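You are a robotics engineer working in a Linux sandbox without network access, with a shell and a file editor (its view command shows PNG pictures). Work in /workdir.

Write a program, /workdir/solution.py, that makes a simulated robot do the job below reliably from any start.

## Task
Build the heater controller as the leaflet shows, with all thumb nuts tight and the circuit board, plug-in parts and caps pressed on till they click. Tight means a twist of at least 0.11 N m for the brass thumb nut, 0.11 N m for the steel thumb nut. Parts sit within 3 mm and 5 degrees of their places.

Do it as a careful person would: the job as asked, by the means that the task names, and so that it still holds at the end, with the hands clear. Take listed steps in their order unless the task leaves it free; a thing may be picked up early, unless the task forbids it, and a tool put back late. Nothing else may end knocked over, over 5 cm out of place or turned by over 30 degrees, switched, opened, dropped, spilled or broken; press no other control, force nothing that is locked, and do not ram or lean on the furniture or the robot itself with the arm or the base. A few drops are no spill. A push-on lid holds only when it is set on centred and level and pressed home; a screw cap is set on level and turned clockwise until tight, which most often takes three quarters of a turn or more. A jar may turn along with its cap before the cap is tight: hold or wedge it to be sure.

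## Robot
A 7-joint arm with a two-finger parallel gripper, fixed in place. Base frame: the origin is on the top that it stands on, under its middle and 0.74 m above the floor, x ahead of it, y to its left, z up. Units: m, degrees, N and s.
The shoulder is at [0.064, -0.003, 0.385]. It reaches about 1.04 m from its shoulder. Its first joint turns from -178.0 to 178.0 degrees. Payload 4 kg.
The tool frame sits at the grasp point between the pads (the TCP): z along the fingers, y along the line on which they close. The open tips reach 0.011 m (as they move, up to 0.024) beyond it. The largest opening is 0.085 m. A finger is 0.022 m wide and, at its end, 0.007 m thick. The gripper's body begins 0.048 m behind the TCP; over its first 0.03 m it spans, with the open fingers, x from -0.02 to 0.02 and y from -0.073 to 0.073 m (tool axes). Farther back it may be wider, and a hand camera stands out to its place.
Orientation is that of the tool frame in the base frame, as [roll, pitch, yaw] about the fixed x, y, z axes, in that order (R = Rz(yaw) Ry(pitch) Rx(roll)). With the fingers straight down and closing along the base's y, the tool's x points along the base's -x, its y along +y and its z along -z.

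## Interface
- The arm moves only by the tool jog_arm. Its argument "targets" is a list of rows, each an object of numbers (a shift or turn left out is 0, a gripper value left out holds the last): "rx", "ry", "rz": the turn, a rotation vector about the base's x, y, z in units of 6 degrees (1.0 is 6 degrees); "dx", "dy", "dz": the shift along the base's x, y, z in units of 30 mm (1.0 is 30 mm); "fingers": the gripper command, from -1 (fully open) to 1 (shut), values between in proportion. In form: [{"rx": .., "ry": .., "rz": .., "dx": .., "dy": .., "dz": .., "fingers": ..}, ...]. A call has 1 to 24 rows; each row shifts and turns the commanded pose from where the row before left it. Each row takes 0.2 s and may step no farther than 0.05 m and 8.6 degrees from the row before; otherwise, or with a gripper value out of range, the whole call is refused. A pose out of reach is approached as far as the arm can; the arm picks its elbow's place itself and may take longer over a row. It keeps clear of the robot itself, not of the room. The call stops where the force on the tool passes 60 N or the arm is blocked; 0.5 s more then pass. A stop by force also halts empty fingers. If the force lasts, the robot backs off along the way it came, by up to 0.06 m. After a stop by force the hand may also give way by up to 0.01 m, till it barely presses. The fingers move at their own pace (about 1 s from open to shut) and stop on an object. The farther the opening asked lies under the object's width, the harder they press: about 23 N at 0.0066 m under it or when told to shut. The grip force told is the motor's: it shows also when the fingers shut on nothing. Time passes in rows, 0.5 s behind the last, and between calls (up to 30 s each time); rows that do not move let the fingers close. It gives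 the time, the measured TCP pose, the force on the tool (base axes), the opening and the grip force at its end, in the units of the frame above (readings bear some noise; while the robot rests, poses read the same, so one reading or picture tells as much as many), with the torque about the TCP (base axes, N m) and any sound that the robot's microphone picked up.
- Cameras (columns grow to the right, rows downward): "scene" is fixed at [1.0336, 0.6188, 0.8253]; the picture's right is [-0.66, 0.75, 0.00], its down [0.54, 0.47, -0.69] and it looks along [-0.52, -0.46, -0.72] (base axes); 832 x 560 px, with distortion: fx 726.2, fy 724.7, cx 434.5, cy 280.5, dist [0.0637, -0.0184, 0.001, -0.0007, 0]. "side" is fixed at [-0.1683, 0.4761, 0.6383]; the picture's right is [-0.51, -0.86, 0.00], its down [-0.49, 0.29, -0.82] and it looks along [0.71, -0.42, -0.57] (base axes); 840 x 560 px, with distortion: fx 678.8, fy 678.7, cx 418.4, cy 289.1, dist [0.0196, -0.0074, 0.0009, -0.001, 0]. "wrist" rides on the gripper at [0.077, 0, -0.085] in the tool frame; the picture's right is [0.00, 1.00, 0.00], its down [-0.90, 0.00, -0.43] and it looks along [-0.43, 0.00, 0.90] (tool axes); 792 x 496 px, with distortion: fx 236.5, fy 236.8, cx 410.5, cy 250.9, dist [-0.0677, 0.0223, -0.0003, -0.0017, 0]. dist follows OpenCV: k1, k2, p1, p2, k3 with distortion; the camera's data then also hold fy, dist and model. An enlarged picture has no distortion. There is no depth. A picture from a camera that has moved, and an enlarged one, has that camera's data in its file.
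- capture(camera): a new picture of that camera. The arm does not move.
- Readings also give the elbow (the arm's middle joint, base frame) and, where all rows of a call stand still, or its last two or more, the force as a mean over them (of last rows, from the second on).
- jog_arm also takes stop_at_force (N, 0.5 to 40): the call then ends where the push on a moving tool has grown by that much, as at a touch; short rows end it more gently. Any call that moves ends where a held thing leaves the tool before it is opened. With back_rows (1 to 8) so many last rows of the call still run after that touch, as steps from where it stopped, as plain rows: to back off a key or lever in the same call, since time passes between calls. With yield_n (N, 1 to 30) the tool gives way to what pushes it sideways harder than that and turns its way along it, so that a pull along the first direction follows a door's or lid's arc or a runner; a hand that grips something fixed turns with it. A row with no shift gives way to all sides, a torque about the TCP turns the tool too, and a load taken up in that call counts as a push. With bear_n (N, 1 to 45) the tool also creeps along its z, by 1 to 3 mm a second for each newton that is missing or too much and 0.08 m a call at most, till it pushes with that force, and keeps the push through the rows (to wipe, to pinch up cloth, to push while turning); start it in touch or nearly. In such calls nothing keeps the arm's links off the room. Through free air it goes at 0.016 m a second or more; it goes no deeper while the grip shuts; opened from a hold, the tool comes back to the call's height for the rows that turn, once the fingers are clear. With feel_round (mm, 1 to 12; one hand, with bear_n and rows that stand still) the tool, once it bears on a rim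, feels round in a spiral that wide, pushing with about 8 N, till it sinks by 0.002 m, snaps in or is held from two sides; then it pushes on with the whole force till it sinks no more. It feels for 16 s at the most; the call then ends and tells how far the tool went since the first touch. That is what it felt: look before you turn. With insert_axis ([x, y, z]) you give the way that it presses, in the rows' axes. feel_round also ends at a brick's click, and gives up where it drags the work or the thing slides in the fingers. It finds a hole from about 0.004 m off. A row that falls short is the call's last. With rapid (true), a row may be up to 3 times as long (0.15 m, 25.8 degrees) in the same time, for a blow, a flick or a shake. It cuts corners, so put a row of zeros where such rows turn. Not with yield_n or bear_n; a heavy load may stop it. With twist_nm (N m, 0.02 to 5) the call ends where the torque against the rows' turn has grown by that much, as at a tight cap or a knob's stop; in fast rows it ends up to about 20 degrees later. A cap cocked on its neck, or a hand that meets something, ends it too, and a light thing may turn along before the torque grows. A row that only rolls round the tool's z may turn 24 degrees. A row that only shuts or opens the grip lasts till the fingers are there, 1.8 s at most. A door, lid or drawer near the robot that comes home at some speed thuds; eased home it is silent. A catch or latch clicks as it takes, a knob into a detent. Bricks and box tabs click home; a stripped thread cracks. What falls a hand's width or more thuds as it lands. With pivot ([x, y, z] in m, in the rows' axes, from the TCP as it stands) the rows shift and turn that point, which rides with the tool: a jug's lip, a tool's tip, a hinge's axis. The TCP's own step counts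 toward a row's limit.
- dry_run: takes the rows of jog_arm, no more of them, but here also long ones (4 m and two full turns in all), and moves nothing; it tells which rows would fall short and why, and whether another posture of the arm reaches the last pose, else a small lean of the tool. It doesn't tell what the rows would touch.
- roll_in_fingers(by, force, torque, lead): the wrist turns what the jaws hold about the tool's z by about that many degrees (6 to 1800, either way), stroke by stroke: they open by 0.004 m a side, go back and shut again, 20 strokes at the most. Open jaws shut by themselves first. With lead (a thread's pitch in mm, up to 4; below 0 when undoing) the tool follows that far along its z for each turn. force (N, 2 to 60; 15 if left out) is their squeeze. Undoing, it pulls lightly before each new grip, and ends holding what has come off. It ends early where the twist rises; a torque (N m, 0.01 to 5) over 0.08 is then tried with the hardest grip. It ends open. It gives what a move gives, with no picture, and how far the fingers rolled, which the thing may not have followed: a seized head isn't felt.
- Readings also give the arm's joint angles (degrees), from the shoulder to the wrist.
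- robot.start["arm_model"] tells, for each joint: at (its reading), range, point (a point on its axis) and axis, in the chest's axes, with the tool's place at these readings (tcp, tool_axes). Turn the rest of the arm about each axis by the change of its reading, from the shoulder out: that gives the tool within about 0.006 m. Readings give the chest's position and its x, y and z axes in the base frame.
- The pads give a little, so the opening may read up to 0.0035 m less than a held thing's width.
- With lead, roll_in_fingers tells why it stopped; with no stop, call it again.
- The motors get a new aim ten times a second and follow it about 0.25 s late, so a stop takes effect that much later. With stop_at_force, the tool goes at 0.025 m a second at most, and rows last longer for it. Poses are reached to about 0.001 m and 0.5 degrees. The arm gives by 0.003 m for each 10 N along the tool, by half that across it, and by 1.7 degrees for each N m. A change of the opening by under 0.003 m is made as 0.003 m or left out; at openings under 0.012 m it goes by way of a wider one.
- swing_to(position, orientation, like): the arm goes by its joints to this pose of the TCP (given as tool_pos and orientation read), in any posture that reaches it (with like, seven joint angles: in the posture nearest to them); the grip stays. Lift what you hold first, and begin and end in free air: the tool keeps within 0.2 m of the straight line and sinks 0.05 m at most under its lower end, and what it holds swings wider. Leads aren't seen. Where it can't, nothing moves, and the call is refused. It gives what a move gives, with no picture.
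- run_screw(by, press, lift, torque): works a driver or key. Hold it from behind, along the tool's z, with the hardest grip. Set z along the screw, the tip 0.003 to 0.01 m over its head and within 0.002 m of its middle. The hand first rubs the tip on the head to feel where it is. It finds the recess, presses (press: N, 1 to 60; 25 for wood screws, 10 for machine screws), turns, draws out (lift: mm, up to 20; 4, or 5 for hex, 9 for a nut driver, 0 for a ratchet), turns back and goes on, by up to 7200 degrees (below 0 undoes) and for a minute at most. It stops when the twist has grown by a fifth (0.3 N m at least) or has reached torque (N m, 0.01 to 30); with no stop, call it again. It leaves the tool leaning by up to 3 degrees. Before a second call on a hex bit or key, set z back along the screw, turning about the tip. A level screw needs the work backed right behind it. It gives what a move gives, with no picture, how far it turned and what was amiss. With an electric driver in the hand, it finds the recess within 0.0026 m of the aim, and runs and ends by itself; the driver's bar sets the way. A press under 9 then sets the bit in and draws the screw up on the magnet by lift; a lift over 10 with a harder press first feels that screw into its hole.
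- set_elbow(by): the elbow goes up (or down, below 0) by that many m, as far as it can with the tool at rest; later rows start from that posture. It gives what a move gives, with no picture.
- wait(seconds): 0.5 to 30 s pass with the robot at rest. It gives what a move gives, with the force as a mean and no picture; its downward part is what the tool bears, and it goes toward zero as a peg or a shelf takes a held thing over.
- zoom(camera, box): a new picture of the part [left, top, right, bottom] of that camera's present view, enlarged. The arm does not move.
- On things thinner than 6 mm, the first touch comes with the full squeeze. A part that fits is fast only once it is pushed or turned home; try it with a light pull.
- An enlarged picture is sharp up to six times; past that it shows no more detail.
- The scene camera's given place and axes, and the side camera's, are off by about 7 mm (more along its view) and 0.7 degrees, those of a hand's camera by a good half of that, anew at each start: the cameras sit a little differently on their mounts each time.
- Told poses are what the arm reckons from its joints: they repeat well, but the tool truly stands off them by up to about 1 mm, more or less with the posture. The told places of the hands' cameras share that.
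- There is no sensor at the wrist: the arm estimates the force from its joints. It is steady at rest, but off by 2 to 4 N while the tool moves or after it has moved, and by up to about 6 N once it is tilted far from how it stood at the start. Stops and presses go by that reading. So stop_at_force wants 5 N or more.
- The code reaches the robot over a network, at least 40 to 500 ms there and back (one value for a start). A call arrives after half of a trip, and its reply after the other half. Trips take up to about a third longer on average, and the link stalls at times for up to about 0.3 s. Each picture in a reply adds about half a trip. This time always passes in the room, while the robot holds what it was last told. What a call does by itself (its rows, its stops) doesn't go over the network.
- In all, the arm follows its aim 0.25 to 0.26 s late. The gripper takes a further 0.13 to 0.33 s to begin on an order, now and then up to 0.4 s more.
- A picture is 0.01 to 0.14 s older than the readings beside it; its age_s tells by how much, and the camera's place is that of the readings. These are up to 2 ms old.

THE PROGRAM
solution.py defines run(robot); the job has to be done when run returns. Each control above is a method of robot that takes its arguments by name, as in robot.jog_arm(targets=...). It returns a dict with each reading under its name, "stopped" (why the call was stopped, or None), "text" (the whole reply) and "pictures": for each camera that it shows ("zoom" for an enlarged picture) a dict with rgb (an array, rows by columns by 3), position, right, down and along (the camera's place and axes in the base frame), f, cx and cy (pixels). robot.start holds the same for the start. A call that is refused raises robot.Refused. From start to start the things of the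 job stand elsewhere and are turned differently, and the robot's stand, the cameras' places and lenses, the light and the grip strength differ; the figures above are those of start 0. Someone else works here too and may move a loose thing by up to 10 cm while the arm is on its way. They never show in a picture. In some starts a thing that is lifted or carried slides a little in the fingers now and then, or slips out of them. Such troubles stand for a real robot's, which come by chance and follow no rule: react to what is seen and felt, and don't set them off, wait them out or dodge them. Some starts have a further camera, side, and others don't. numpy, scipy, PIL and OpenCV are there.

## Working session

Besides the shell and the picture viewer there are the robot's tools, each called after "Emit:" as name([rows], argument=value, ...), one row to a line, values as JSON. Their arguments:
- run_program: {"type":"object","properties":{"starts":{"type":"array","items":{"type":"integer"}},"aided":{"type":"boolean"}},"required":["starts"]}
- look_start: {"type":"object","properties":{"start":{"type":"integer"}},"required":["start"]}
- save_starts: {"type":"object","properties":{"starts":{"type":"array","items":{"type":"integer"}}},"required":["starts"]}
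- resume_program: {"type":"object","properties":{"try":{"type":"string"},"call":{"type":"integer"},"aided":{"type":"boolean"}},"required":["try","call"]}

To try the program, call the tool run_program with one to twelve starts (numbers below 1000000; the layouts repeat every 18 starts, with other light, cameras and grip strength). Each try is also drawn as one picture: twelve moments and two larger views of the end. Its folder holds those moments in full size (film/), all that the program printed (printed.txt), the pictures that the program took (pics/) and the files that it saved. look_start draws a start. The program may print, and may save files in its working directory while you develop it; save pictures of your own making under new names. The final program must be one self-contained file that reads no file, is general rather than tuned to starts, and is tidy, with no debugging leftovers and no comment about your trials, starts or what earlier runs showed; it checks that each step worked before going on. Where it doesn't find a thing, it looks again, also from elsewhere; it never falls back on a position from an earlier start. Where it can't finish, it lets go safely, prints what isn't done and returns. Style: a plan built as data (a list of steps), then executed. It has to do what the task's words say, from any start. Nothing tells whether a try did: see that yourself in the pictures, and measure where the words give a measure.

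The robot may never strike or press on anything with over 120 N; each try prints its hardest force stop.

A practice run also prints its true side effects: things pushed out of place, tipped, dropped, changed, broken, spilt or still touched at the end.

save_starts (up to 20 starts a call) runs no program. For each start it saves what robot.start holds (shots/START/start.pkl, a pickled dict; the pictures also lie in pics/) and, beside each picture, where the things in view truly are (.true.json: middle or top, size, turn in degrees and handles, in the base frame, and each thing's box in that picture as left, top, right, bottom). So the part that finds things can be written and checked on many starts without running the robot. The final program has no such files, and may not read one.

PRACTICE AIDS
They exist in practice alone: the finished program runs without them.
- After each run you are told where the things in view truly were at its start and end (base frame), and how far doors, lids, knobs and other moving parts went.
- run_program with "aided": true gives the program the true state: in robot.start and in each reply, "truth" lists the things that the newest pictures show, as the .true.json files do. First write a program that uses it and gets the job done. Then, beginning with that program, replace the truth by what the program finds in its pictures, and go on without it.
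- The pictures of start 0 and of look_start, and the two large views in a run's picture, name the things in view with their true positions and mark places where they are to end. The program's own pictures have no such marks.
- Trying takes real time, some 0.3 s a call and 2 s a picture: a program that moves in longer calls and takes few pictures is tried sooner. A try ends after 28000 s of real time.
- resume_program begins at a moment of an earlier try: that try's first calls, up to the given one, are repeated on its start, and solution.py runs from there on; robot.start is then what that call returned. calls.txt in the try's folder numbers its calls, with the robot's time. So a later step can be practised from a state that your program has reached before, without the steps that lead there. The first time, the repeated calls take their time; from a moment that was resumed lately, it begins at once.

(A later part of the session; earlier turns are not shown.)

Emit:
run_program(starts=[100,101,102,103,104,105,106,107])

```text
start 100: the program ran to its end; ended at 2509 s after 1066 calls; force stops 0; side effects: none; picture: runs/026_start100/film.png
truly, at the start (base frame, m): gold heat sink middle [0.801, -0.372, 0.017], turned -90.0 degrees; white relay middle [0.674, -0.354, 0.021], turned -174.0 degrees; silver socket panel middle [0.273, -0.133, 0.036], turned 135.0 degrees; black mains panel middle [0.232, -0.174, 0.036], turned 135.0 degrees; teal vent panel middle [0.363, -0.071, 0.036], turned 135.0 degrees; teal vent panel middle [0.297, -0.081, 0.036], turned 135.0 degrees; black controller lid middle [0.612, -0.463, 0.027], turned 135.0 degrees; brass thumb nut middle [0.507, -0.166, 0.017], turned 9.0 degrees; brass thumb nut middle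 [0.51, -0.019, 0.008], turned -43.0 degrees; green circuit board middle [0.426, -0.03, 0.024], turned 135.0 degrees; red fuse middle [0.714, -0.296, 0.018], turned 129.0 degrees; blue timer module middle [0.602, -0.271, 0.018], turned -145.0 degrees; yellow capacitor middle [0.628, -0.307, 0.018], turned -125.0 degrees; purple sensor module middle [0.574, -0.195, 0.018], turned -25.0 degrees; steel thumb nut middle [0.196, -0.204, 0.017], turned -84.0 degrees; steel thumb nut middle [0.26, 0.003, 0.017], turned 90.0 degrees
truly, at the end (base frame, m): gold heat sink middle [0.504, -0.306, 0.024], turned -45.0 degrees; white relay middle [0.504, -0.306, 0.04], turned 135.0 degrees; silver socket panel middle [0.513, -0.226, 0.043], turned 135.0 degrees; black mains panel middle [0.424, -0.314, 0.043], turned 135.0 degrees; teal vent panel middle [0.532, -0.334, 0.043], turned -135.0 degrees; teal vent panel middle [0.405, -0.207, 0.043], turned 45.0 degrees; black controller lid middle [0.468, -0.271, 0.076], turned 135.0 degrees; brass thumb nut middle [0.52, -0.289, 0.056], turned -9.0 degrees; brass thumb nut middle [0.486, -0.323, 0.056], turned 81.0 degrees; green circuit board middle [0.433, -0.263, 0.031], turned 135.0 degrees; red fuse middle [0.455, -0.286, 0.042], turned -45.0 degrees; blue timer module middle [0.44, -0.271, 0.042], turned 134.0 degrees; yellow capacitor middle [0.425, -0.256, 0.042], turned 135.0 degrees; purple sensor module middle [0.411, -0.241, 0.042], turned -45.0 degrees; steel thumb nut middle [0.364, -0.249, 0.076], turned -128.0 degrees; steel thumb nut middle [0.573, -0.292, 0.076], turned 51.0 degrees
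The heater controller is built.

start 101: the program ran to its end; ended at 2815 s after 1091 calls; force stops 0; side effects: none; picture: runs/026_start101/film.png
truly, at the start (base frame, m): gold heat sink middle [0.547, -0.188, 0.015], turned -38.0 degrees; white relay middle [0.605, -0.089, 0.021], turned 68.0 degrees; silver socket panel middle [0.399, 0.413, 0.036], turned 90.0 degrees; black mains panel middle [0.341, 0.413, 0.036], turned 90.0 degrees; teal vent panel middle [0.506, 0.393, 0.036], turned 90.0 degrees; teal vent panel middle [0.453, 0.433, 0.036], turned 90.0 degrees; black controller lid middle [0.405, -0.06, 0.027], turned 90.0 degrees; brass thumb nut middle [0.652, 0.261, 0.008], turned -93.0 degrees; brass thumb nut middle [0.476, 0.521, 0.017], turned 17.0 degrees; green circuit board middle [0.58, 0.378, 0.024], turned 90.0 degrees; red fuse middle [0.654, 0.398, 0.009], turned 0.0 degrees; blue timer module middle [0.535, -0.029, 0.018], turned -142.0 degrees; yellow capacitor middle [0.637, 0.106, 0.018], turned 6.0 degrees; purple sensor module middle [0.543, 0.036, 0.018], turned -179.0 degrees; steel thumb nut middle [0.53, 0.247, 0.017], turned -178.0 degrees; steel thumb nut middle [0.282, 0.441, 0.017], turned 143.0 degrees
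truly, at the end (base frame, m): gold heat sink middle [0.439, 0.125, 0.024], turned 91.0 degrees; white relay middle [0.439, 0.125, 0.04], turned 91.0 degrees; silver socket panel middle [0.501, 0.177, 0.043], turned 91.0 degrees; black mains panel middle [0.376, 0.174, 0.043], turned 91.0 degrees; teal vent panel middle [0.437, 0.266, 0.043], turned -179.0 degrees; teal vent panel middle [0.44, 0.086, 0.043], turned 1.0 degrees; black controller lid middle [0.438, 0.176, 0.076], turned 91.0 degrees; brass thumb nut middle [0.415, 0.125, 0.056], turned -46.0 degrees; brass thumb nut middle [0.463, 0.126, 0.056], turned -43.0 degrees; green circuit board middle [0.418, 0.206, 0.031], turned 91.0 degrees; red fuse middle [0.418, 0.174, 0.042], turned 91.0 degrees; blue timer module middle [0.418, 0.195, 0.042], turned 89.0 degrees; yellow capacitor middle [0.418, 0.216, 0.042], turned -89.0 degrees; purple sensor module middle [0.417, 0.237, 0.042], turned 91.0 degrees; steel thumb nut middle [0.378, 0.264, 0.076], turned 43.0 degrees; steel thumb nut middle [0.499, 0.088, 0.076], turned 145.0 degrees
Trouble: the relay is no longer where it was.
Trouble: the arm was stopped on its way (the held thing left the tool; the commanded pose is now the measured one).
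The heater controller is built.

start 102: the program ran to its end; ended at 2596 s after 981 calls; force stops 0; side effects: none; picture: runs/026_start102/film.png
truly, at the start (base frame, m): gold heat sink middle [0.847, 0.295, 0.017], turned 55.0 degrees; white relay middle [0.753, 0.233, 0.021], turned -10.0 degrees; silver socket panel middle [0.287, 0.099, 0.036], turned -180.0 degrees; black mains panel middle [0.287, 0.041, 0.036], turned -180.0 degrees; teal vent panel middle [0.307, 0.206, 0.036], turned -180.0 degrees; teal vent panel middle [0.267, 0.153, 0.036], turned -180.0 degrees; black controller lid middle [0.76, 0.105, 0.027], turned -180.0 degrees; brass thumb nut middle [0.396, 0.2, 0.017], turned 137.0 degrees; brass thumb nut middle [0.251, 0.24, 0.017], turned 126.0 degrees; green circuit board middle [0.322, 0.28, 0.024], turned -180.0 degrees; red fuse middle [0.563, 0.244, 0.018], turned 113.0 degrees; blue timer module middle [0.713, 0.323, 0.018], turned -98.0 degrees; yellow capacitor middle [0.665, 0.328, 0.018], turned -14.0 degrees; purple sensor module middle [0.48, 0.257, 0.018], turned -105.0 degrees; steel thumb nut middle [0.552, 0.303, 0.017], turned 32.0 degrees; steel thumb nut middle [0.37, 0.15, 0.017], turned -158.0 degrees
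truly, at the end (base frame, m): gold heat sink middle [0.573, 0.141, 0.024], turned 0.0 degrees; white relay middle [0.573, 0.14, 0.04], turned 180.0 degrees; silver socket panel middle [0.522, 0.203, 0.043], turned 180.0 degrees; black mains panel middle [0.522, 0.078, 0.043], turned 180.0 degrees; teal vent panel middle [0.612, 0.14, 0.043], turned 90.0 degrees; teal vent panel middle [0.433, 0.14, 0.043], turned -90.0 degrees; black controller lid middle [0.523, 0.14, 0.076], turned -180.0 degrees; brass thumb nut middle [0.572, 0.164, 0.056], turned -26.0 degrees; brass thumb nut middle [0.572, 0.116, 0.056], turned -55.0 degrees; green circuit board middle [0.492, 0.12, 0.031], turned -180.0 degrees; red fuse middle [0.524, 0.12, 0.042], turned 0.0 degrees; blue timer module middle [0.503, 0.12, 0.042], turned 0.0 degrees; yellow capacitor middle [0.482, 0.12, 0.042], turned 180.0 degrees; purple sensor module middle [0.461, 0.12, 0.042], turned 180.0 degrees; steel thumb nut middle [0.433, 0.081, 0.076], turned -92.0 degrees; steel thumb nut middle [0.611, 0.199, 0.076], turned -111.0 degrees
Trouble: the blue plug has slipped out.
Trouble: the arm was stopped on its way (the held thing left the tool; the commanded pose is now the measured one).
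The heater controller is built.

start 103: the program ran to its end; ended at 2543 s after 1123 calls; force stops 0; side effects: none; picture: runs/026_start103/film.png
truly, at the start (base frame, m): gold heat sink middle [0.864, 0.281, 0.017], turned 57.0 degrees; white relay middle [0.668, 0.226, 0.021], turned -92.0 degrees; silver socket panel middle [0.287, 0.099, 0.036], turned -180.0 degrees; black mains panel middle [0.287, 0.041, 0.036], turned -180.0 degrees; teal vent panel middle [0.307, 0.206, 0.036], turned -180.0 degrees; teal vent panel middle [0.267, 0.153, 0.036], turned -180.0 degrees; black controller lid middle [0.76, 0.105, 0.027], turned -180.0 degrees; brass thumb nut middle [0.148, 0.139, 0.008], turned -100.0 degrees; brass thumb nut middle [0.204, 0.2, 0.017], turned -91.0 degrees; green circuit board middle [0.322, 0.28, 0.024], turned -180.0 degrees; red fuse middle [0.507, 0.296, 0.018], turned 101.0 degrees; blue timer module middle [0.652, 0.352, 0.007], turned 81.0 degrees; yellow capacitor middle [0.556, 0.32, 0.018], turned -166.0 degrees; purple sensor module middle [0.715, 0.316, 0.018], turned 90.0 degrees; steel thumb nut middle [0.429, 0.242, 0.017], turned -60.0 degrees; steel thumb nut middle [0.271, -0.006, 0.017], turned -132.0 degrees
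truly, at the end (base frame, m): gold heat sink middle [0.572, 0.14, 0.024], turned 0.0 degrees; white relay middle [0.573, 0.141, 0.04], turned 0.0 degrees; silver socket panel middle [0.522, 0.203, 0.043], turned -180.0 degrees; black mains panel middle [0.523, 0.078, 0.043], turned -180.0 degrees; teal vent panel middle [0.432, 0.14, 0.043], turned -90.0 degrees; teal vent panel middle [0.613, 0.14, 0.043], turned -90.0 degrees; black controller lid middle [0.522, 0.14, 0.076], turned -179.0 degrees; brass thumb nut middle [0.572, 0.116, 0.056], turned -87.0 degrees; brass thumb nut middle [0.572, 0.164, 0.056], turned -110.0 degrees; green circuit board middle [0.492, 0.12, 0.031], turned -180.0 degrees; red fuse middle [0.524, 0.12, 0.042], turned 179.0 degrees; blue timer module middle [0.503, 0.12, 0.042], turned 180.0 degrees; yellow capacitor middle [0.482, 0.12, 0.042], turned -179.0 degrees; purple sensor module middle [0.461, 0.12, 0.042], turned -180.0 degrees; steel thumb nut middle [0.434, 0.081, 0.076], turned -169.0 degrees; steel thumb nut middle [0.611, 0.199, 0.076], turned 2.0 degrees
The heater controller is built.

start 104: the program ran to its end; ended at 4910 s after 1078 calls; force stops 0; side effects: none; picture: runs/026_start104/film.png
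truly, at the start (base frame, m): gold heat sink middle [0.802, -0.435, 0.017], turned 52.0 degrees; white relay middle [0.67, -0.346, 0.021], turned -89.0 degrees; silver socket panel middle [0.273, -0.133, 0.036], turned 135.0 degrees; black mains panel middle [0.232, -0.174, 0.036], turned 135.0 degrees; teal vent panel middle [0.363, -0.071, 0.036], turned 135.0 degrees; teal vent panel middle [0.297, -0.081, 0.036], turned 135.0 degrees; black controller lid middle [0.612, -0.463, 0.027], turned 135.0 degrees; brass thumb nut middle [0.279, 0.014, 0.017], turned 47.0 degrees; brass thumb nut middle [0.367, 0.015, 0.017], turned 28.0 degrees; green circuit board middle [0.426, -0.03, 0.024], turned 135.0 degrees; red fuse middle [0.604, -0.149, 0.018], turned 177.0 degrees; blue timer module middle [0.435, -0.121, 0.018], turned 46.0 degrees; yellow capacitor middle [0.611, -0.301, 0.018], turned -69.0 degrees; purple sensor module middle [0.488, -0.069, 0.018], turned -115.0 degrees; steel thumb nut middle [0.533, -0.086, 0.017], turned 85.0 degrees; steel thumb nut middle [0.4, -0.156, 0.017], turned 10.0 degrees
truly, at the end (base frame, m): gold heat sink middle [0.504, -0.308, 0.024], turned 134.0 degrees; white relay middle [0.504, -0.308, 0.04], turned -46.0 degrees; silver socket panel middle [0.514, -0.228, 0.043], turned 134.0 degrees; black mains panel middle [0.424, -0.315, 0.043], turned 134.0 degrees; teal vent panel middle [0.532, -0.335, 0.043], turned -136.0 degrees; teal vent panel middle [0.406, -0.207, 0.043], turned 44.0 degrees; black controller lid middle [0.469, -0.271, 0.076], turned 134.0 degrees; brass thumb nut middle [0.521, -0.29, 0.056], turned -69.0 degrees; brass thumb nut middle [0.487, -0.324, 0.056], turned -108.0 degrees;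 green circuit board middle [0.434, -0.264, 0.031], turned 134.0 degrees; red fuse middle [0.456, -0.287, 0.042], turned -45.0 degrees; blue timer module middle [0.441, -0.272, 0.042], turned 134.0 degrees; yellow capacitor middle [0.426, -0.257, 0.042], turned 135.0 degrees; purple sensor module middle [0.412, -0.242, 0.042], turned 135.0 degrees; steel thumb nut middle [0.488, -0.135, 0.017], turned 83.0 degrees; steel thumb nut middle [0.573, -0.294, 0.077], turned 21.0 degrees
Trouble: the steel nut does not sit right.
Trouble: the steel nut does not sit right.
Trouble: the steel nut does not sit right.
Trouble: the steel nut does not sit right.
Trouble: the steel nut does not sit right.
Trouble: the steel nut does not sit right.
Trouble: the steel nut does not sit right.
Trouble: the steel nut does not sit right.
Trouble: the steel nut does not sit right.
Trouble: the steel nut does not sit right.
Not done: steel nut, steel nut, green cap, orange cap.

start 105: the program ran to its end; ended at 2735 s after 949 calls; force stops 0; side effects: none; picture: runs/026_start105/film.png
truly, at the start (base frame, m): gold heat sink middle [0.839, 0.299, 0.017], turned 49.0 degrees; white relay middle [0.621, 0.335, 0.021], turned 78.0 degrees; silver socket panel middle [0.287, 0.099, 0.036], turned -180.0 degrees; black mains panel middle [0.287, 0.041, 0.036], turned -180.0 degrees; teal vent panel middle [0.307, 0.206, 0.036], turned -180.0 degrees; teal vent panel middle [0.267, 0.153, 0.036], turned -180.0 degrees; black controller lid middle [0.76, 0.105, 0.027], turned -180.0 degrees; brass thumb nut middle [0.428, 0.235, 0.017], turned -21.0 degrees; brass thumb nut middle [0.174, 0.305, 0.017], turned 55.0 degrees; green circuit board middle [0.322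, 0.28, 0.024], turned -180.0 degrees; red fuse middle [0.515, 0.044, 0.018], turned 161.0 degrees; blue timer module middle [0.744, 0.304, 0.018], turned -152.0 degrees; yellow capacitor middle [0.492, 0.248, 0.018], turned -91.0 degrees; purple sensor module middle [0.693, 0.323, 0.018], turned 106.0 degrees; steel thumb nut middle [0.178, 0.066, 0.017], turned -153.0 degrees; steel thumb nut middle [0.135, 0.171, 0.006], turned -130.0 degrees
truly, at the end (base frame, m): gold heat sink middle [0.572, 0.14, 0.024], turned 0.0 degrees; white relay middle [0.573, 0.14, 0.04], turned 0.0 degrees; silver socket panel middle [0.523, 0.203, 0.043], turned 180.0 degrees; black mains panel middle [0.522, 0.078, 0.043], turned -180.0 degrees; teal vent panel middle [0.612, 0.14, 0.043], turned 90.0 degrees; teal vent panel middle [0.432, 0.14, 0.043], turned -90.0 degrees; black controller lid middle [0.523, 0.14, 0.076], turned -180.0 degrees; brass thumb nut middle [0.572, 0.164, 0.056], turned 27.0 degrees; brass thumb nut middle [0.572, 0.116, 0.056], turned 59.0 degrees; green circuit board middle [0.492, 0.12, 0.031], turned -180.0 degrees; red fuse middle [0.524, 0.12, 0.042], turned 180.0 degrees; blue timer module middle [0.503, 0.12, 0.042], turned 0.0 degrees; yellow capacitor middle [0.482, 0.12, 0.042], turned 0.0 degrees; purple sensor module middle [0.461, 0.12, 0.042], turned 0.0 degrees; steel thumb nut middle [0.433, 0.081, 0.076], turned -38.0 degrees; steel thumb nut middle [0.611, 0.199, 0.076], turned -128.0 degrees
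The heater controller is built.

start 106: the program ran to its end; ended at 2705 s after 1028 calls; force stops 0; side effects: none; picture: runs/026_start106/film.png
truly, at the start (base frame, m): gold heat sink middle [0.924, 0.136, 0.017], turned 127.0 degrees; white relay middle [0.823, 0.155, 0.021], turned 113.0 degrees; silver socket panel middle [0.337, -0.001, 0.036], turned -180.0 degrees; black mains panel middle [0.337, -0.059, 0.036], turned -180.0 degrees; teal vent panel middle [0.357, 0.106, 0.036], turned -180.0 degrees; teal vent panel middle [0.317, 0.053, 0.036], turned -180.0 degrees; black controller lid middle [0.81, 0.005, 0.027], turned -180.0 degrees; brass thumb nut middle [0.507, 0.168, 0.017], turned 157.0 degrees; brass thumb nut middle [0.239, 0.253, 0.008], turned 4.0 degrees; green circuit board middle [0.372, 0.18, 0.024], turned -180.0 degrees; red fuse middle [0.408, 0.049, 0.018], turned 14.0 degrees; blue timer module middle [0.665, 0.225, 0.018], turned 4.0 degrees; yellow capacitor middle [0.278, 0.12, 0.018], turned 116.0 degrees; purple sensor module middle [0.67, 0.142, 0.018], turned 74.0 degrees; steel thumb nut middle [0.233, -0.033, 0.017], turned -24.0 degrees; steel thumb nut middle [0.556, 0.147, 0.017], turned 77.0 degrees
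truly, at the end (base frame, m): gold heat sink middle [0.623, 0.039, 0.024], turned -180.0 degrees; white relay middle [0.623, 0.04, 0.04], turned 0.0 degrees; silver socket panel middle [0.573, 0.102, 0.043], turned 180.0 degrees; black mains panel middle [0.573, -0.022, 0.043], turned 180.0 degrees; teal vent panel middle [0.663, 0.039, 0.043], turned -90.0 degrees; teal vent panel middle [0.483, 0.04, 0.043], turned 90.0 degrees; black controller lid middle [0.573, 0.04, 0.076], turned 180.0 degrees; brass thumb nut middle [0.623, 0.063, 0.056], turned -127.0 degrees; brass thumb nut middle [0.623, 0.015, 0.056], turned -105.0 degrees; green circuit board middle [0.543, 0.02, 0.031], turned 180.0 degrees; red fuse middle [0.574, 0.02, 0.042], turned 0.0 degrees; blue timer module middle [0.553, 0.02, 0.042], turned 180.0 degrees; yellow capacitor middle [0.532, 0.02, 0.042], turned 180.0 degrees; purple sensor module middle [0.511, 0.02, 0.042], turned -180.0 degrees; steel thumb nut middle [0.484, -0.019, 0.076], turned 35.0 degrees; steel thumb nut middle [0.662, 0.098, 0.076], turned 19.0 degrees
Trouble: the relay has slipped out.
The heater controller is built.

start 107: the program ran to its end; ended at 2737 s after 1051 calls; force stops 0; side effects: none; picture: runs/026_start107/film.png
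truly, at the start (base frame, m): gold heat sink middle [0.846, 0.147, 0.017], turned 166.0 degrees; white relay middle [0.754, 0.1, 0.021], turned 135.0 degrees; silver socket panel middle [0.337, -0.051, 0.036], turned -180.0 degrees; black mains panel middle [0.337, -0.109, 0.036], turned -180.0 degrees; teal vent panel middle [0.357, 0.056, 0.036], turned -180.0 degrees; teal vent panel middle [0.317, 0.003, 0.036], turned -180.0 degrees; black controller lid middle [0.81, -0.045, 0.027], turned -180.0 degrees; brass thumb nut middle [0.451, -0.013, 0.017], turned 93.0 degrees; brass thumb nut middle [0.45, 0.049, 0.017], turned -68.0 degrees; green circuit board middle [0.372, 0.13, 0.024], turned -180.0 degrees; red fuse middle [0.284, 0.156, 0.018], turned -83.0 degrees; blue timer module middle [0.704, 0.173, 0.018], turned 158.0 degrees; yellow capacitor middle [0.497, 0.084, 0.018], turned -76.0 degrees; purple sensor module middle [0.636, 0.08, 0.018], turned -28.0 degrees; steel thumb nut middle [0.584, 0.089, 0.017], turned -112.0 degrees; steel thumb nut middle [0.321, -0.142, 0.017], turned -73.0 degrees
truly, at the end (base frame, m): gold heat sink middle [0.624, -0.01, 0.024], turned 0.0 degrees; white relay middle [0.623, -0.01, 0.04], turned 0.0 degrees; silver socket panel middle [0.573, 0.052, 0.043], turned -180.0 degrees; black mains panel middle [0.573, -0.072, 0.043], turned 180.0 degrees; teal vent panel middle [0.663, -0.01, 0.043], turned 90.0 degrees; teal vent panel middle [0.483, -0.01, 0.043], turned 90.0 degrees; black controller lid middle [0.574, -0.011, 0.076], turned 180.0 degrees; brass thumb nut middle [0.623, 0.014, 0.056], turned 129.0 degrees; brass thumb nut middle [0.623, -0.034, 0.056], turned 34.0 degrees; green circuit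 board middle [0.543, -0.03, 0.031], turned 180.0 degrees; red fuse middle [0.574, -0.03, 0.042], turned -1.0 degrees; blue timer module middle [0.553, -0.03, 0.042], turned 0.0 degrees; yellow capacitor middle [0.532, -0.03, 0.042], turned -1.0 degrees; purple sensor module middle [0.511, -0.03, 0.042], turned 179.0 degrees; steel thumb nut middle [0.484, -0.069, 0.076], turned -12.0 degrees; steel thumb nut middle [0.662, 0.049, 0.076], turned 123.0 degrees
Trouble: the relay has slipped out.
Trouble: the red plug is no longer where it was.
Trouble: the purple plug is no longer where it was.
Trouble: there is no clear way for the arm.
Trouble: there is no clear way for the arm.
Trouble: the green cap is no longer where it was.
Trouble: the arm was stopped on its way (the held thing left the tool; the commanded pose is now the measured one).
The heater controller is built.
```

```bash
cd /workdir; ls runs | tail -12; ls runs/026_start104; cat runs/026_start104/printed.txt | head -60; wc -l src/*
```

```text
023_start16
023_start17
024_start15
025_start15
026_start100
026_start101
026_start102
026_start103
026_start104
026_start105
026_start106
026_start107
calls.txt
film
film.png
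pics
printed.txt
solution.py
Trouble: the steel nut does not sit right.
Trouble: the steel nut does not sit right.
Trouble: the steel nut does not sit right.
Trouble: the steel nut does not sit right.
Trouble: the steel nut does not sit right.
Trouble: the steel nut does not sit right.
Trouble: the steel nut does not sit right.
Trouble: the steel nut does not sit right.
Trouble: the steel nut does not sit right.
Trouble: the steel nut does not sit right.
Not done: steel nut, steel nut, green cap, orange cap.
   211 src/10_geometry.py
   316 src/20_models.py
   300 src/30_vision.py
   207 src/35_finder.py
   220 src/40_arm.py
   455 src/50_bench.py
   263 src/60_grasps.py
   371 src/70_skills.py
    59 src/80_plan.py
  2402 total
```

```bash
cd /workdir; cat src/70_skills.py
```

```text
# ------------------------------------------------------------------------------------ handling parts

CARRY_HEIGHT = 0.085        # of a carried part's underside over the chassis' plate
THREAD_PITCH = 0.8          # mm
ATTEMPTS, SEARCHES = 10, 3


class Fitter:
    """Takes parts up, carries them, fits them and checks them."""

    def __init__(self, place):
        self.place, self.hand, self.planner = place, place.hand, Planner(place)
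        self.grasp = self.origin = None     # how the last part was held, and where it was taken from

    def take(self, part, grasp, access):
        """Closes the fingers on a part that lies at rest."""
        place, hand = self.place, self.hand
        hand.grip(access.opening)
        place.travel(part.pose @ grasp.pose @ shift(z=-APPROACH), access.angles)
        view, seen = hand.look(part.corners, 0.008), Body(part.shape, part.pose)
        if refine([view], seen, spread(1, 0.15, 0.3, 1), place.obstacles(part), 0.002) > 0.6 * part.score:
            part.pose = seen.pose
        elif part.doubted is None or np.linalg.norm(part.middle - part.doubted) > 0.002:
            part.doubted = part.middle
            place.misses.append(part.pose @ grasp.pose)
            raise Trouble(f"the {part.name} is no longer where it was")
        goal = part.pose @ grasp.pose
        blocked = hand.move(goal @ shift(z=-0.022), 0.01) or hand.move(goal, 0.005, stop_at_force=12)
        if not blocked:
            hand.grip(0)
        if blocked or not max(grasp.width - 0.0045, MM) < hand.width < grasp.width + 0.003:
            place.misses.append(goal)
            self.let_go(part, access.opening)
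            raise Trouble(f"the {part.name} was not gripped")
        x, _, z = (inverse(hand.tool) @ goal)[:3, 3]
        self.grasp, self.origin = replace(grasp), replace(access, place=part.pose)
        part.pose, part.held = shift(x, 0, z) @ inverse(grasp.pose), True

    def leave_brink(self, part):
        """Brings a small part that was taken near the table's edge inwards while it is still low."""
        place, hand, balls = self.place, self.hand, self.place.balls(self.hand.width)
        corners, bench = apply(hand.tool, part.corners), place.bench.pose
        margins = np.array(TABLE_HIGH) * MM - apply(inverse(bench), corners.mean(0))[:2]
        inward = bench[:3, :2] @ np.minimum(margins - 0.075, 0)
        if not part.kind.is_small or np.linalg.norm(inward) < 0.025:
            return
        for share, height in itertools.product((1, 0.6), (0.012, 0.022, 0.032)):
            raised = shift(z=max(place.level + height - corners[:, 2].min(), 0.005)) @ hand.aim
            way = [shift(*each * inward) @ raised for each in np.linspace(0, share, 9)]
            if clearance(np.vstack([moved(tool, balls) for tool in way]), place.obstacles()) > 0.004:
                if not hand.move(raised, 0.005, stop_at_force=9):
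                    hand.move(way[-1], 0.005, stop_at_force=9)
                return

    def lift(self, part):
        """Raises the held part to where it can be carried, but never the chassis with it."""
        lowest = apply(self.hand.tool, part.corners)[:, 2].min()
        height = max(self.place.bench.pose[2, 3] + CARRY_HEIGHT - lowest, 0.025)
        if self.hand.rise(height, 0.005, stop_at_force=9) and self.still_held(part):
            self.let_go(part, self.origin.opening)
            raise Trouble(f"the {part.name} is stuck")

    def let_go(self, part, opening):
        """Opens the fingers and draws them out."""
        hand = self.hand
        if part.held:
            part.pose, part.held = hand.tool @ part.pose, False
        if apart(hand.aim, hand.tool)[0] > 0.002:
            hand.move(shift(z=hand.tool[2, 3] - hand.aim[2, 3] - MM) @ hand.aim, 0.004)
        hand.grip(opening)
        hand.move(hand.aim @ shift(z=-APPROACH), 0.012)

    def still_held(self, part):
        """Whether the part is in the fingers; if it has slipped out, it is taken to lie right below."""
        if part.held and self.hand.width < max(self.grasp.width - 0.0045, MM):
            part.pose, part.held = self.hand.tool @ part.pose, False
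            part.pose[2, 3] = self.place.level + part.kind.perch_height - part.shape.lowest(part.pose[2, :3])
        return part.held

    def see_held(self, part, overviews=(), leeway=0.5 * MM):
        """Measures how the part sits in the fingers, and tells if it showed. Past leeway, it has slid or swung."""
        if not self.still_held(part):
            raise Trouble(f"the {part.name} has slipped out")
        hand, before, firm = self.hand, part.pose, np.r_[np.array([1.0, 0.2, 0.3]) * MM, np.radians([0.5, 2.0, 0.5])]
        views = [hand.look(apply(hand.tool, part.corners), 0.012), *overviews]
        score = refine(views, part, firm, [], 0.002)
        pivot = shift(z=tip_reach(hand.width) - 0.007)
        swung = [pivot @ turn("y", angle) @ inverse(pivot) @ before for angle in np.r_[-40:-10:2, -10:10, 10:41:2]]
        slides = np.arange(-10, 16, 0.25)[:, None] * MM * unit(-hand.tool[2, :3] * (1, 0, 1))
        slides = np.vstack([slides, lattice(np.arange(-8, 8.1, 0.8), [0], np.arange(-8, 12, 0.8)) * MM])
        found = search(views, part.shape, swung, slides, 0.5 * MM, held=True)[:4]
        bodies = [Body(part.shape, pose, held=True) for _, pose in found]
        scores = [refine(views, body, firm / 2, [], 0.001) for body in bodies]
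        if not overviews:       # a lone view tells little of the distance along its line of sight
            sight = unit(part.middle - hand.mount[:3, 3])
            scores = [each - 15 * abs((body.middle - part.middle) @ sight) for each, body in zip(scores, bodies)]
        if max(scores) > score + (0.06 if apart(part.pose, before)[0] < leeway else 0.0):
            score, part.pose = max(scores), bodies[int(np.argmax(scores))].pose
        if match(views[:1], part)[0] < 0.3:
            part.pose = before
            return False
        part.score, self.grasp.pose = max(score, 0.5), inverse(part.pose)
        return True

    def hover(self, access, grasp, height):
        """Brings the hand that high over where it holds a part in this grasp at this place."""
        place, tool = self.place, access.place @ grasp.pose
        goal = shift(z=height) @ tool
        angles = place.arm.refine(goal, access.angles)
        if angles is None or not place.arm.within_limits(angles):
            angles = place.arm.posture([goal, tool])[1]
        try:
            place.travel(goal, angles)
        except NoWay:
            place.misses.append(tool)
            raise

    def set_down(self, part, access):
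        """Leaves the held part on the bench. If it meets something too high up, tries a little to either side."""
        hand = self.hand
        self.hover(access, self.grasp, 0.04)
        self.see_held(part)
        for aside in (0, 0, *np.outer(np.arange(0.7, 4.5, 0.7), (1, -1)).flat, 0):
            goal = access.place @ shift(y=aside * MM) @ self.grasp.pose
            hand.move(shift(z=0.02) @ goal, 0.012)
            hand.move(shift(z=-0.7 * MM) @ goal, 0.003, stop_at_force=7)
            if hand.tool[2, 3] < goal[2, 3] + 0.007 or not self.still_held(part):
                break
        self.let_go(part, access.opening)

    def first_access(self, part, aims):
        """The first of the aims that can be met with the part as it is held: (rank, access)."""
        for rank, (allowed, targets) in enumerate(aims):
            if allowed(self.grasp) < np.inf:
                access = self.planner.best_access(part, self.grasp, targets(self.grasp))
                if access.cost < np.inf:
                    return rank, access
        return len(aims), self.origin

    def drag(self, part, least_gain=-np.inf):
        """Draws a hemmed-in part into the open, by pressing lightly on its top. Tells if it could."""
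        hand, way = self.hand, self.planner.way_out(part, least_gain)
        if way is None:
            return False
        tool, angles, pull = way
        hand.grip(0)
        self.hover(Access(0.0, tool, angles), Grasp(IDENTITY, 0.0), 0.03)
        hand.rise(-0.045, 0.003, stop_at_force=6)
        hand.move(shift(*pull) @ hand.aim, 0.004, bear_n=6)
        hand.rise(0.03)
        part.pose = shift(*pull) @ part.pose
        return True

    def make_room(self, part):
        """Draws the chassis, by its relay, a little away from a part that lies beside it. Tells if it could."""
        place, hand, chassis = self.place, self.hand, self.place.chassis
        relay = next((other for other in place.riders[1:] if other.name == "relay"), None)
        side = apply(inverse(chassis.pose), part.middle)[:2] / chassis.shape.half[:2]
        change = shift(*-0.022 * chassis.pose[:3, :2] @ np.trunc(side / np.abs(side).max()))
        beside = np.abs(side).max() > 1 and gaps(apply(part.pose, part.shape.edges[:, :3]), [chassis]).min() < 0.025
        if not (relay and beside and apart(change @ chassis.pose, place.bench.pose)[0] < 0.046):
            return False
        seat = relay.pose
        _, grasp, access = self.planner.best_grasp(relay, seat, lambda grasp: grasp.tilt, lambda grasp: [(0.0, seat)])
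        if grasp is None:
            return False
        self.take(relay, grasp, access)
        with suppress(NoWay):
            hand.move(change @ hand.aim, 0.004, stop_at_force=35)
        self.let_go(relay, access.opening)
        relay.pose = seat
        place.displace_chassis(change)
        place.follow_chassis(hand.watch(chassis.corners))
        return True

    def pick_up(self, part, step, receiver):
        """Finds the part and takes it for the most useful aim that can be met. Gives the aims."""
        place, planner = self.place, self.planner
        for _ in range(4):
            place.locate(part)
            if part.kind.is_panel and not (part.oriented and min(map(lean, part.guises)) < 15):
                place.measure_feet(part)
            aims = planner.aims(part, step, receiver)
            if choice := planner.choose(part, aims):
                part.pose = choice[1].place
                self.take(part, *choice)
                self.leave_brink(part)
                self.lift(part)
                self.see_held(part, leeway=1.3 * MM)
                return aims
            if not (place.check_neighbours(part) or self.drag(part, 0.015) or self.make_room(part) or self.drag(part)):
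                break
        place.misses.append(frame(part.middle))
        raise Trouble(f"there is no way to take the {part.name}")

    def fetch(self, part, step, receiver):
        """Gets the part into the hand in a grasp that suits its seat, regrasping as needed."""
        for _ in range(5):
            aims = self.planner.aims(part, step, receiver) if part.held else self.pick_up(part, step, receiver)
            rank, access = self.first_access(part, aims)
            if rank == 0:
                return access
            self.set_down(part, access)
        raise Trouble(f"the {part.name} won't come upright")

    def align(self, part, step, receiver, access):
        """Brings the held part just over its seat, by pictures that show both, and notes the seat as seen."""
        place, hand = self.place, self.hand
        relative, views = step.nearest_seat(receiver, access.place), []
        for count in range(5):
            around = apply(receiver.pose @ relative, part.shape.corners)
            views.append(hand.look(np.vstack([around, around + step.entry * MM * UP]), 0.03))
            overviews = hand.watch(np.vstack([place.chassis.corners, apply(hand.tool, part.corners)]))
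            if count == 0:
                place.follow_chassis(overviews)
                if apart(receiver.pose @ relative, access.place)[0] > 0.006:
                    raise Trouble("the chassis has been moved")
            seen = place.sighted(receiver, views, part)
            for view in overviews:
                view.camera = seen @ inverse(receiver.pose) @ view.camera
            if not self.see_held(part, overviews):
                raise Trouble(f"the {part.name} can't be made out in the fingers")
            access.place = seen @ relative
            goal = shift(z=(step.entry + 2.5) * MM) @ access.place @ self.grasp.pose
            corners = apply(part.pose, part.shape.corners[:8])
            miss = apply(goal, corners) - apply(hand.tool, corners)
            if count == 4 or np.linalg.norm(miss[:, :2], axis=1).max() < step.play * MM and miss[:, 2].min() > -0.002:
                break
            if count == 0 and miss[:, 2].mean() < -0.006:
                hand.move(goal, 0.008)
            else:
                error = difference(goal, hand.tool)
                hand.move(nudged(hand.aim, error * (0.75 if np.abs(miss).max() < 0.0015 else 1)), 0.004)

    def put_in(self, part, step, receiver, access):
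        """Lowers the held part into its seat, or as far as it goes onto its thread."""
        hand, rim = self.hand, (step.entry - 2.5) * MM

        def height():
            return (hand.tool @ part.pose)[2, 3] - access.place[2, 3] if self.still_held(part) else 0.0

        self.hover(access, self.grasp, (step.entry + 22) * MM)
        for attempt in range(4):
            self.align(part, step, receiver, access)
            hand.heard = ""
            hand.rise(-height() - 0.003, 0.004, stop_at_force=7)
            if attempt and height() > rim:
                hand.feel(12, 2)
            if step.fastening == "press" and not hand.clicked and self.still_held(part):
                hand.rise(-height() - 0.013, 0.002, stop_at_force=22)
                if not hand.clicked:
                    self.see_held(part)
            elif step.fastening == "lay" and 0.0025 < height() < rim:
                hand.rise(-height() - 0.005, 0.004, stop_at_force=12)
            if not self.still_held(part):
                raise Trouble(f"the {part.name} has slipped out")
            if hand.clicked or height() < (rim / 2 if step.fastening == "lay" else rim):
                return
            if hand.move(shift(z=(step.entry + 5) * MM) @ access.place @ self.grasp.pose, 0.005, stop_at_force=9):
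                return
        raise Trouble(f"the {part.name} does not go in")

    def push(self, part, access, force):
        """Presses on the middle of a part with the shut fingers."""
        hand = self.hand
        top = frame((0, 0, part.shape.corners[:, 2].max()), self.grasp.pose[:3, :3]) @ shift(z=-tip_reach(0))
        over = max(part.pose[2, 3] - access.place[2, 3], 0) + 0.015
        hand.grip(0)
        self.hover(access, Grasp(top, 0.0), over)
        hand.rise(-over - 0.02, 0.003, stop_at_force=force)
        hand.move(shift(z=over + 0.03) @ access.place @ top, 0.012)

    def lay(self, part, access):
        """Lets go of the part, or eases it down if it has been let go of too high."""
        if part.held:
            self.let_go(part, access.opening)
        else:
            self.push(part, access, 12)
        return True

    def press(self, part, access):
        """Lets go and, if the part hasn't clicked yet, pushes it home. Tells if it clicked."""
        if part.held:
            self.let_go(part, access.opening)
        if not self.hand.clicked:
            self.push(part, access, 38)
        return self.hand.clicked

    def screw(self, part, access):
        """Runs a nut down its stud and tightens it, then once more and harder. Tells if it got tight."""
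        hand, stops = self.hand, 0
        if not part.held:
            self.take(part, self.grasp, access)
        for _ in range(7):
            force, torque = 15 + 10 * stops, 0.14 + 0.06 * stops
            stopped = hand.do("roll_in_fingers", by=900, force=force, torque=torque, lead=THREAD_PITCH)
            stops = stops + 1 if "twist" in (stopped or "") else 0
            if stops == 2 or hand.width < 0.01:
                break
            centred = access.place[:3, 3] + (self.grasp.pose[2, 3] + MM) * UP
            hand.move(frame(centred, hand.aim[:3, :3]), 0.002, stop_at_force=8)
        self.let_go(part, access.opening)
        return stops == 2

    def check(self, part, step, receiver, access):
        """Looks at the part from two sides and tells whether it sits in its seat."""
        place, hand, relative = self.place, self.hand, step.nearest_seat(receiver, access.place)
        part.pose = access.place
        views = [hand.look(part.corners, 0.025)]
        with suppress(NoWay):
            place.travel(*place.vantage(part, views))
            views.append(hand.look(part.corners, 0.025))
        place.follow_chassis(hand.watch(place.chassis.corners))
        part.pose, others = receiver.pose @ relative, place.obstacles(part)
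        seat = place.sighted(receiver, views, part) @ relative
        shifts = grid(0.0015, 0.0005, np.arange(-1.5, step.entry + 6, 0.5) * MM)
        part.pose = search(views, part.shape, [seat], shifts, 0.0005, others, points=200)[0][1]
        part.score = refine(views, part, spread(0.7, 1, 1, 1), others, 0.001)
        miss, angle = difference(part.pose, seat)[:3], apart(part.pose, seat)[1]
        access.place = receiver.pose @ relative
        part.pose = access.place @ inverse(seat) @ part.pose
        part.started = part.score > 0.45 and miss[2] < (step.entry - 1.5) * MM
        return part.score > 0.45 and np.hypot(*miss[:2]) < 0.0035 and abs(miss[2]) < 0.002 and angle < 4

    def recover(self, part, afresh):
        """Gets the hand back into free air after a trouble; to begin afresh, puts the part back where it was."""
        with suppress(*SETBACKS):
            if not self.still_held(part):
                self.hand.rise(0.03)
                return
            self.lift(part)
            if afresh:
                self.set_down(part, self.origin)

    def fit_part(self, part, step):
        """Does one step of the plan and tells whether it worked."""
        receiver = next((other for other in self.place.parts if other.name == step.onto), self.place.chassis)
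        fasten, access = {"lay": self.lay, "press": self.press, "screw": self.screw}[step.fastening], None
        for attempt in range(ATTEMPTS):
            try:
                if not part.started:
                    access = self.fetch(part, step, receiver)
                    self.put_in(part, step, receiver, access)
                part.started = False
                fast = fasten(part, access)
                if not self.check(part, step, receiver, access):
                    raise Trouble(f"the {part.name} does not sit right")
                if not fast:
                    raise Trouble(f"the {part.name} is not fast yet")
                part.seated = True
                return True
            except SETBACKS as trouble:
                print(f"Trouble: {trouble}.")
                self.recover(part, afresh=attempt % 2 == 1)
                if part.searches == SEARCHES:
                    break
        return False

    def withdraw(self):
        """Puts down whatever is still in the fingers and takes the hand clear."""
        part = self.place.held
        with suppress(*SETBACKS):
            if part and self.still_held(part):
                self.set_down(part, self.origin)
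        with suppress(*SETBACKS):
            if part and self.still_held(part):
                self.hand.rise(self.place.level - self.hand.tool[2, 3], 0.005, stop_at_force=6)
                self.let_go(part, self.origin.opening)
            self.hand.rise(0.08)
```

```bash
cd /workdir; wc -l runs/026_start104/calls.txt; grep -n roll_in runs/026_start104/calls.txt | cut -c1-220 | head -60; ls runs/026_start104/pics | wc -l; ls runs/026_start104/pics | tail -30
```

```text
1078 runs/026_start104/calls.txt
162:162 391.5 s roll_in_fingers
164:164 465.6 s roll_in_fingers
166:166 520.0 s roll_in_fingers
168:168 533.5 s roll_in_fingers
206:206 666.4 s roll_in_fingers
208:208 729.4 s roll_in_fingers
210:210 788.1 s roll_in_fingers
212:212 801.1 s roll_in_fingers
824:824 1926.7 s roll_in_fingers
875:875 2081.5 s roll_in_fingers
877:877 2154.4 s roll_in_fingers
879:879 2219.5 s roll_in_fingers
881:881 2288.9 s roll_in_fingers
883:883 2359.4 s roll_in_fingers
885:885 2432.2 s roll_in_fingers
887:887 2491.4 s roll_in_fingers
904:904 2582.3 s roll_in_fingers
906:906 2652.1 s roll_in_fingers
908:908 2684.7 s roll_in_fingers
910:910 2746.1 s roll_in_fingers
912:912 2777.6 s roll_in_fingers
927:927 2865.8 s roll_in_fingers
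929:929 2916.8 s roll_in_fingers
931:931 2985.1 s roll_in_fingers
933:933 3049.9 s roll_in_fingers
935:935 3083.8 s roll_in_fingers
950:950 3172.6 s roll_in_fingers
952:952 3243.2 s roll_in_fingers
954:954 3289.3 s roll_in_fingers
956:956 3353.2 s roll_in_fingers
958:958 3423.9 s roll_in_fingers
960:960 3478.9 s roll_in_fingers
975:975 3568.3 s roll_in_fingers
977:977 3627.4 s roll_in_fingers
979:979 3649.8 s roll_in_fingers
994:994 3738.7 s roll_in_fingers
996:996 3811.0 s roll_in_fingers
998:998 3854.4 s roll_in_fingers
1013:1013 3944.3 s roll_in_fingers
1015:1015 4009.6 s roll_in_fingers
1017:1017 4074.3 s roll_in_fingers
1019:1019 4137.9 s roll_in_fingers
1021:1021 4186.9 s roll_in_fingers
1036:1036 4276.5 s roll_in_fingers
1038:1038 4338.2 s roll_in_fingers
1040:1040 4409.6 s roll_in_fingers
1042:1042 4480.3 s roll_in_fingers
1044:1044 4511.6 s roll_in_fingers
1059:1059 4600.3 s roll_in_fingers
1061:1061 4670.6 s roll_in_fingers
1063:1063 4735.4 s roll_in_fingers
1065:1065 4800.6 s roll_in_fingers
1067:1067 4846.6 s roll_in_fingers
1069:1069 4895.0 s roll_in_fingers
884
923_zoom.json
923_zoom.png
924_zoom.json
924_zoom.png
947_zoom.json
947_zoom.png
949_zoom.json
949_zoom.png
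950_zoom.json
950_zoom.png
951_zoom.json
951_zoom.png
955_zoom.json
955_zoom.png
971_zoom.json
971_zoom.png
973_zoom.json
973_zoom.png
974_zoom.json
974_zoom.png
975_zoom.json
975_zoom.png
980_zoom.json
980_zoom.png
996_zoom.json
996_zoom.png
998_zoom.json
998_zoom.png
999_zoom.json
999_zoom.png
```

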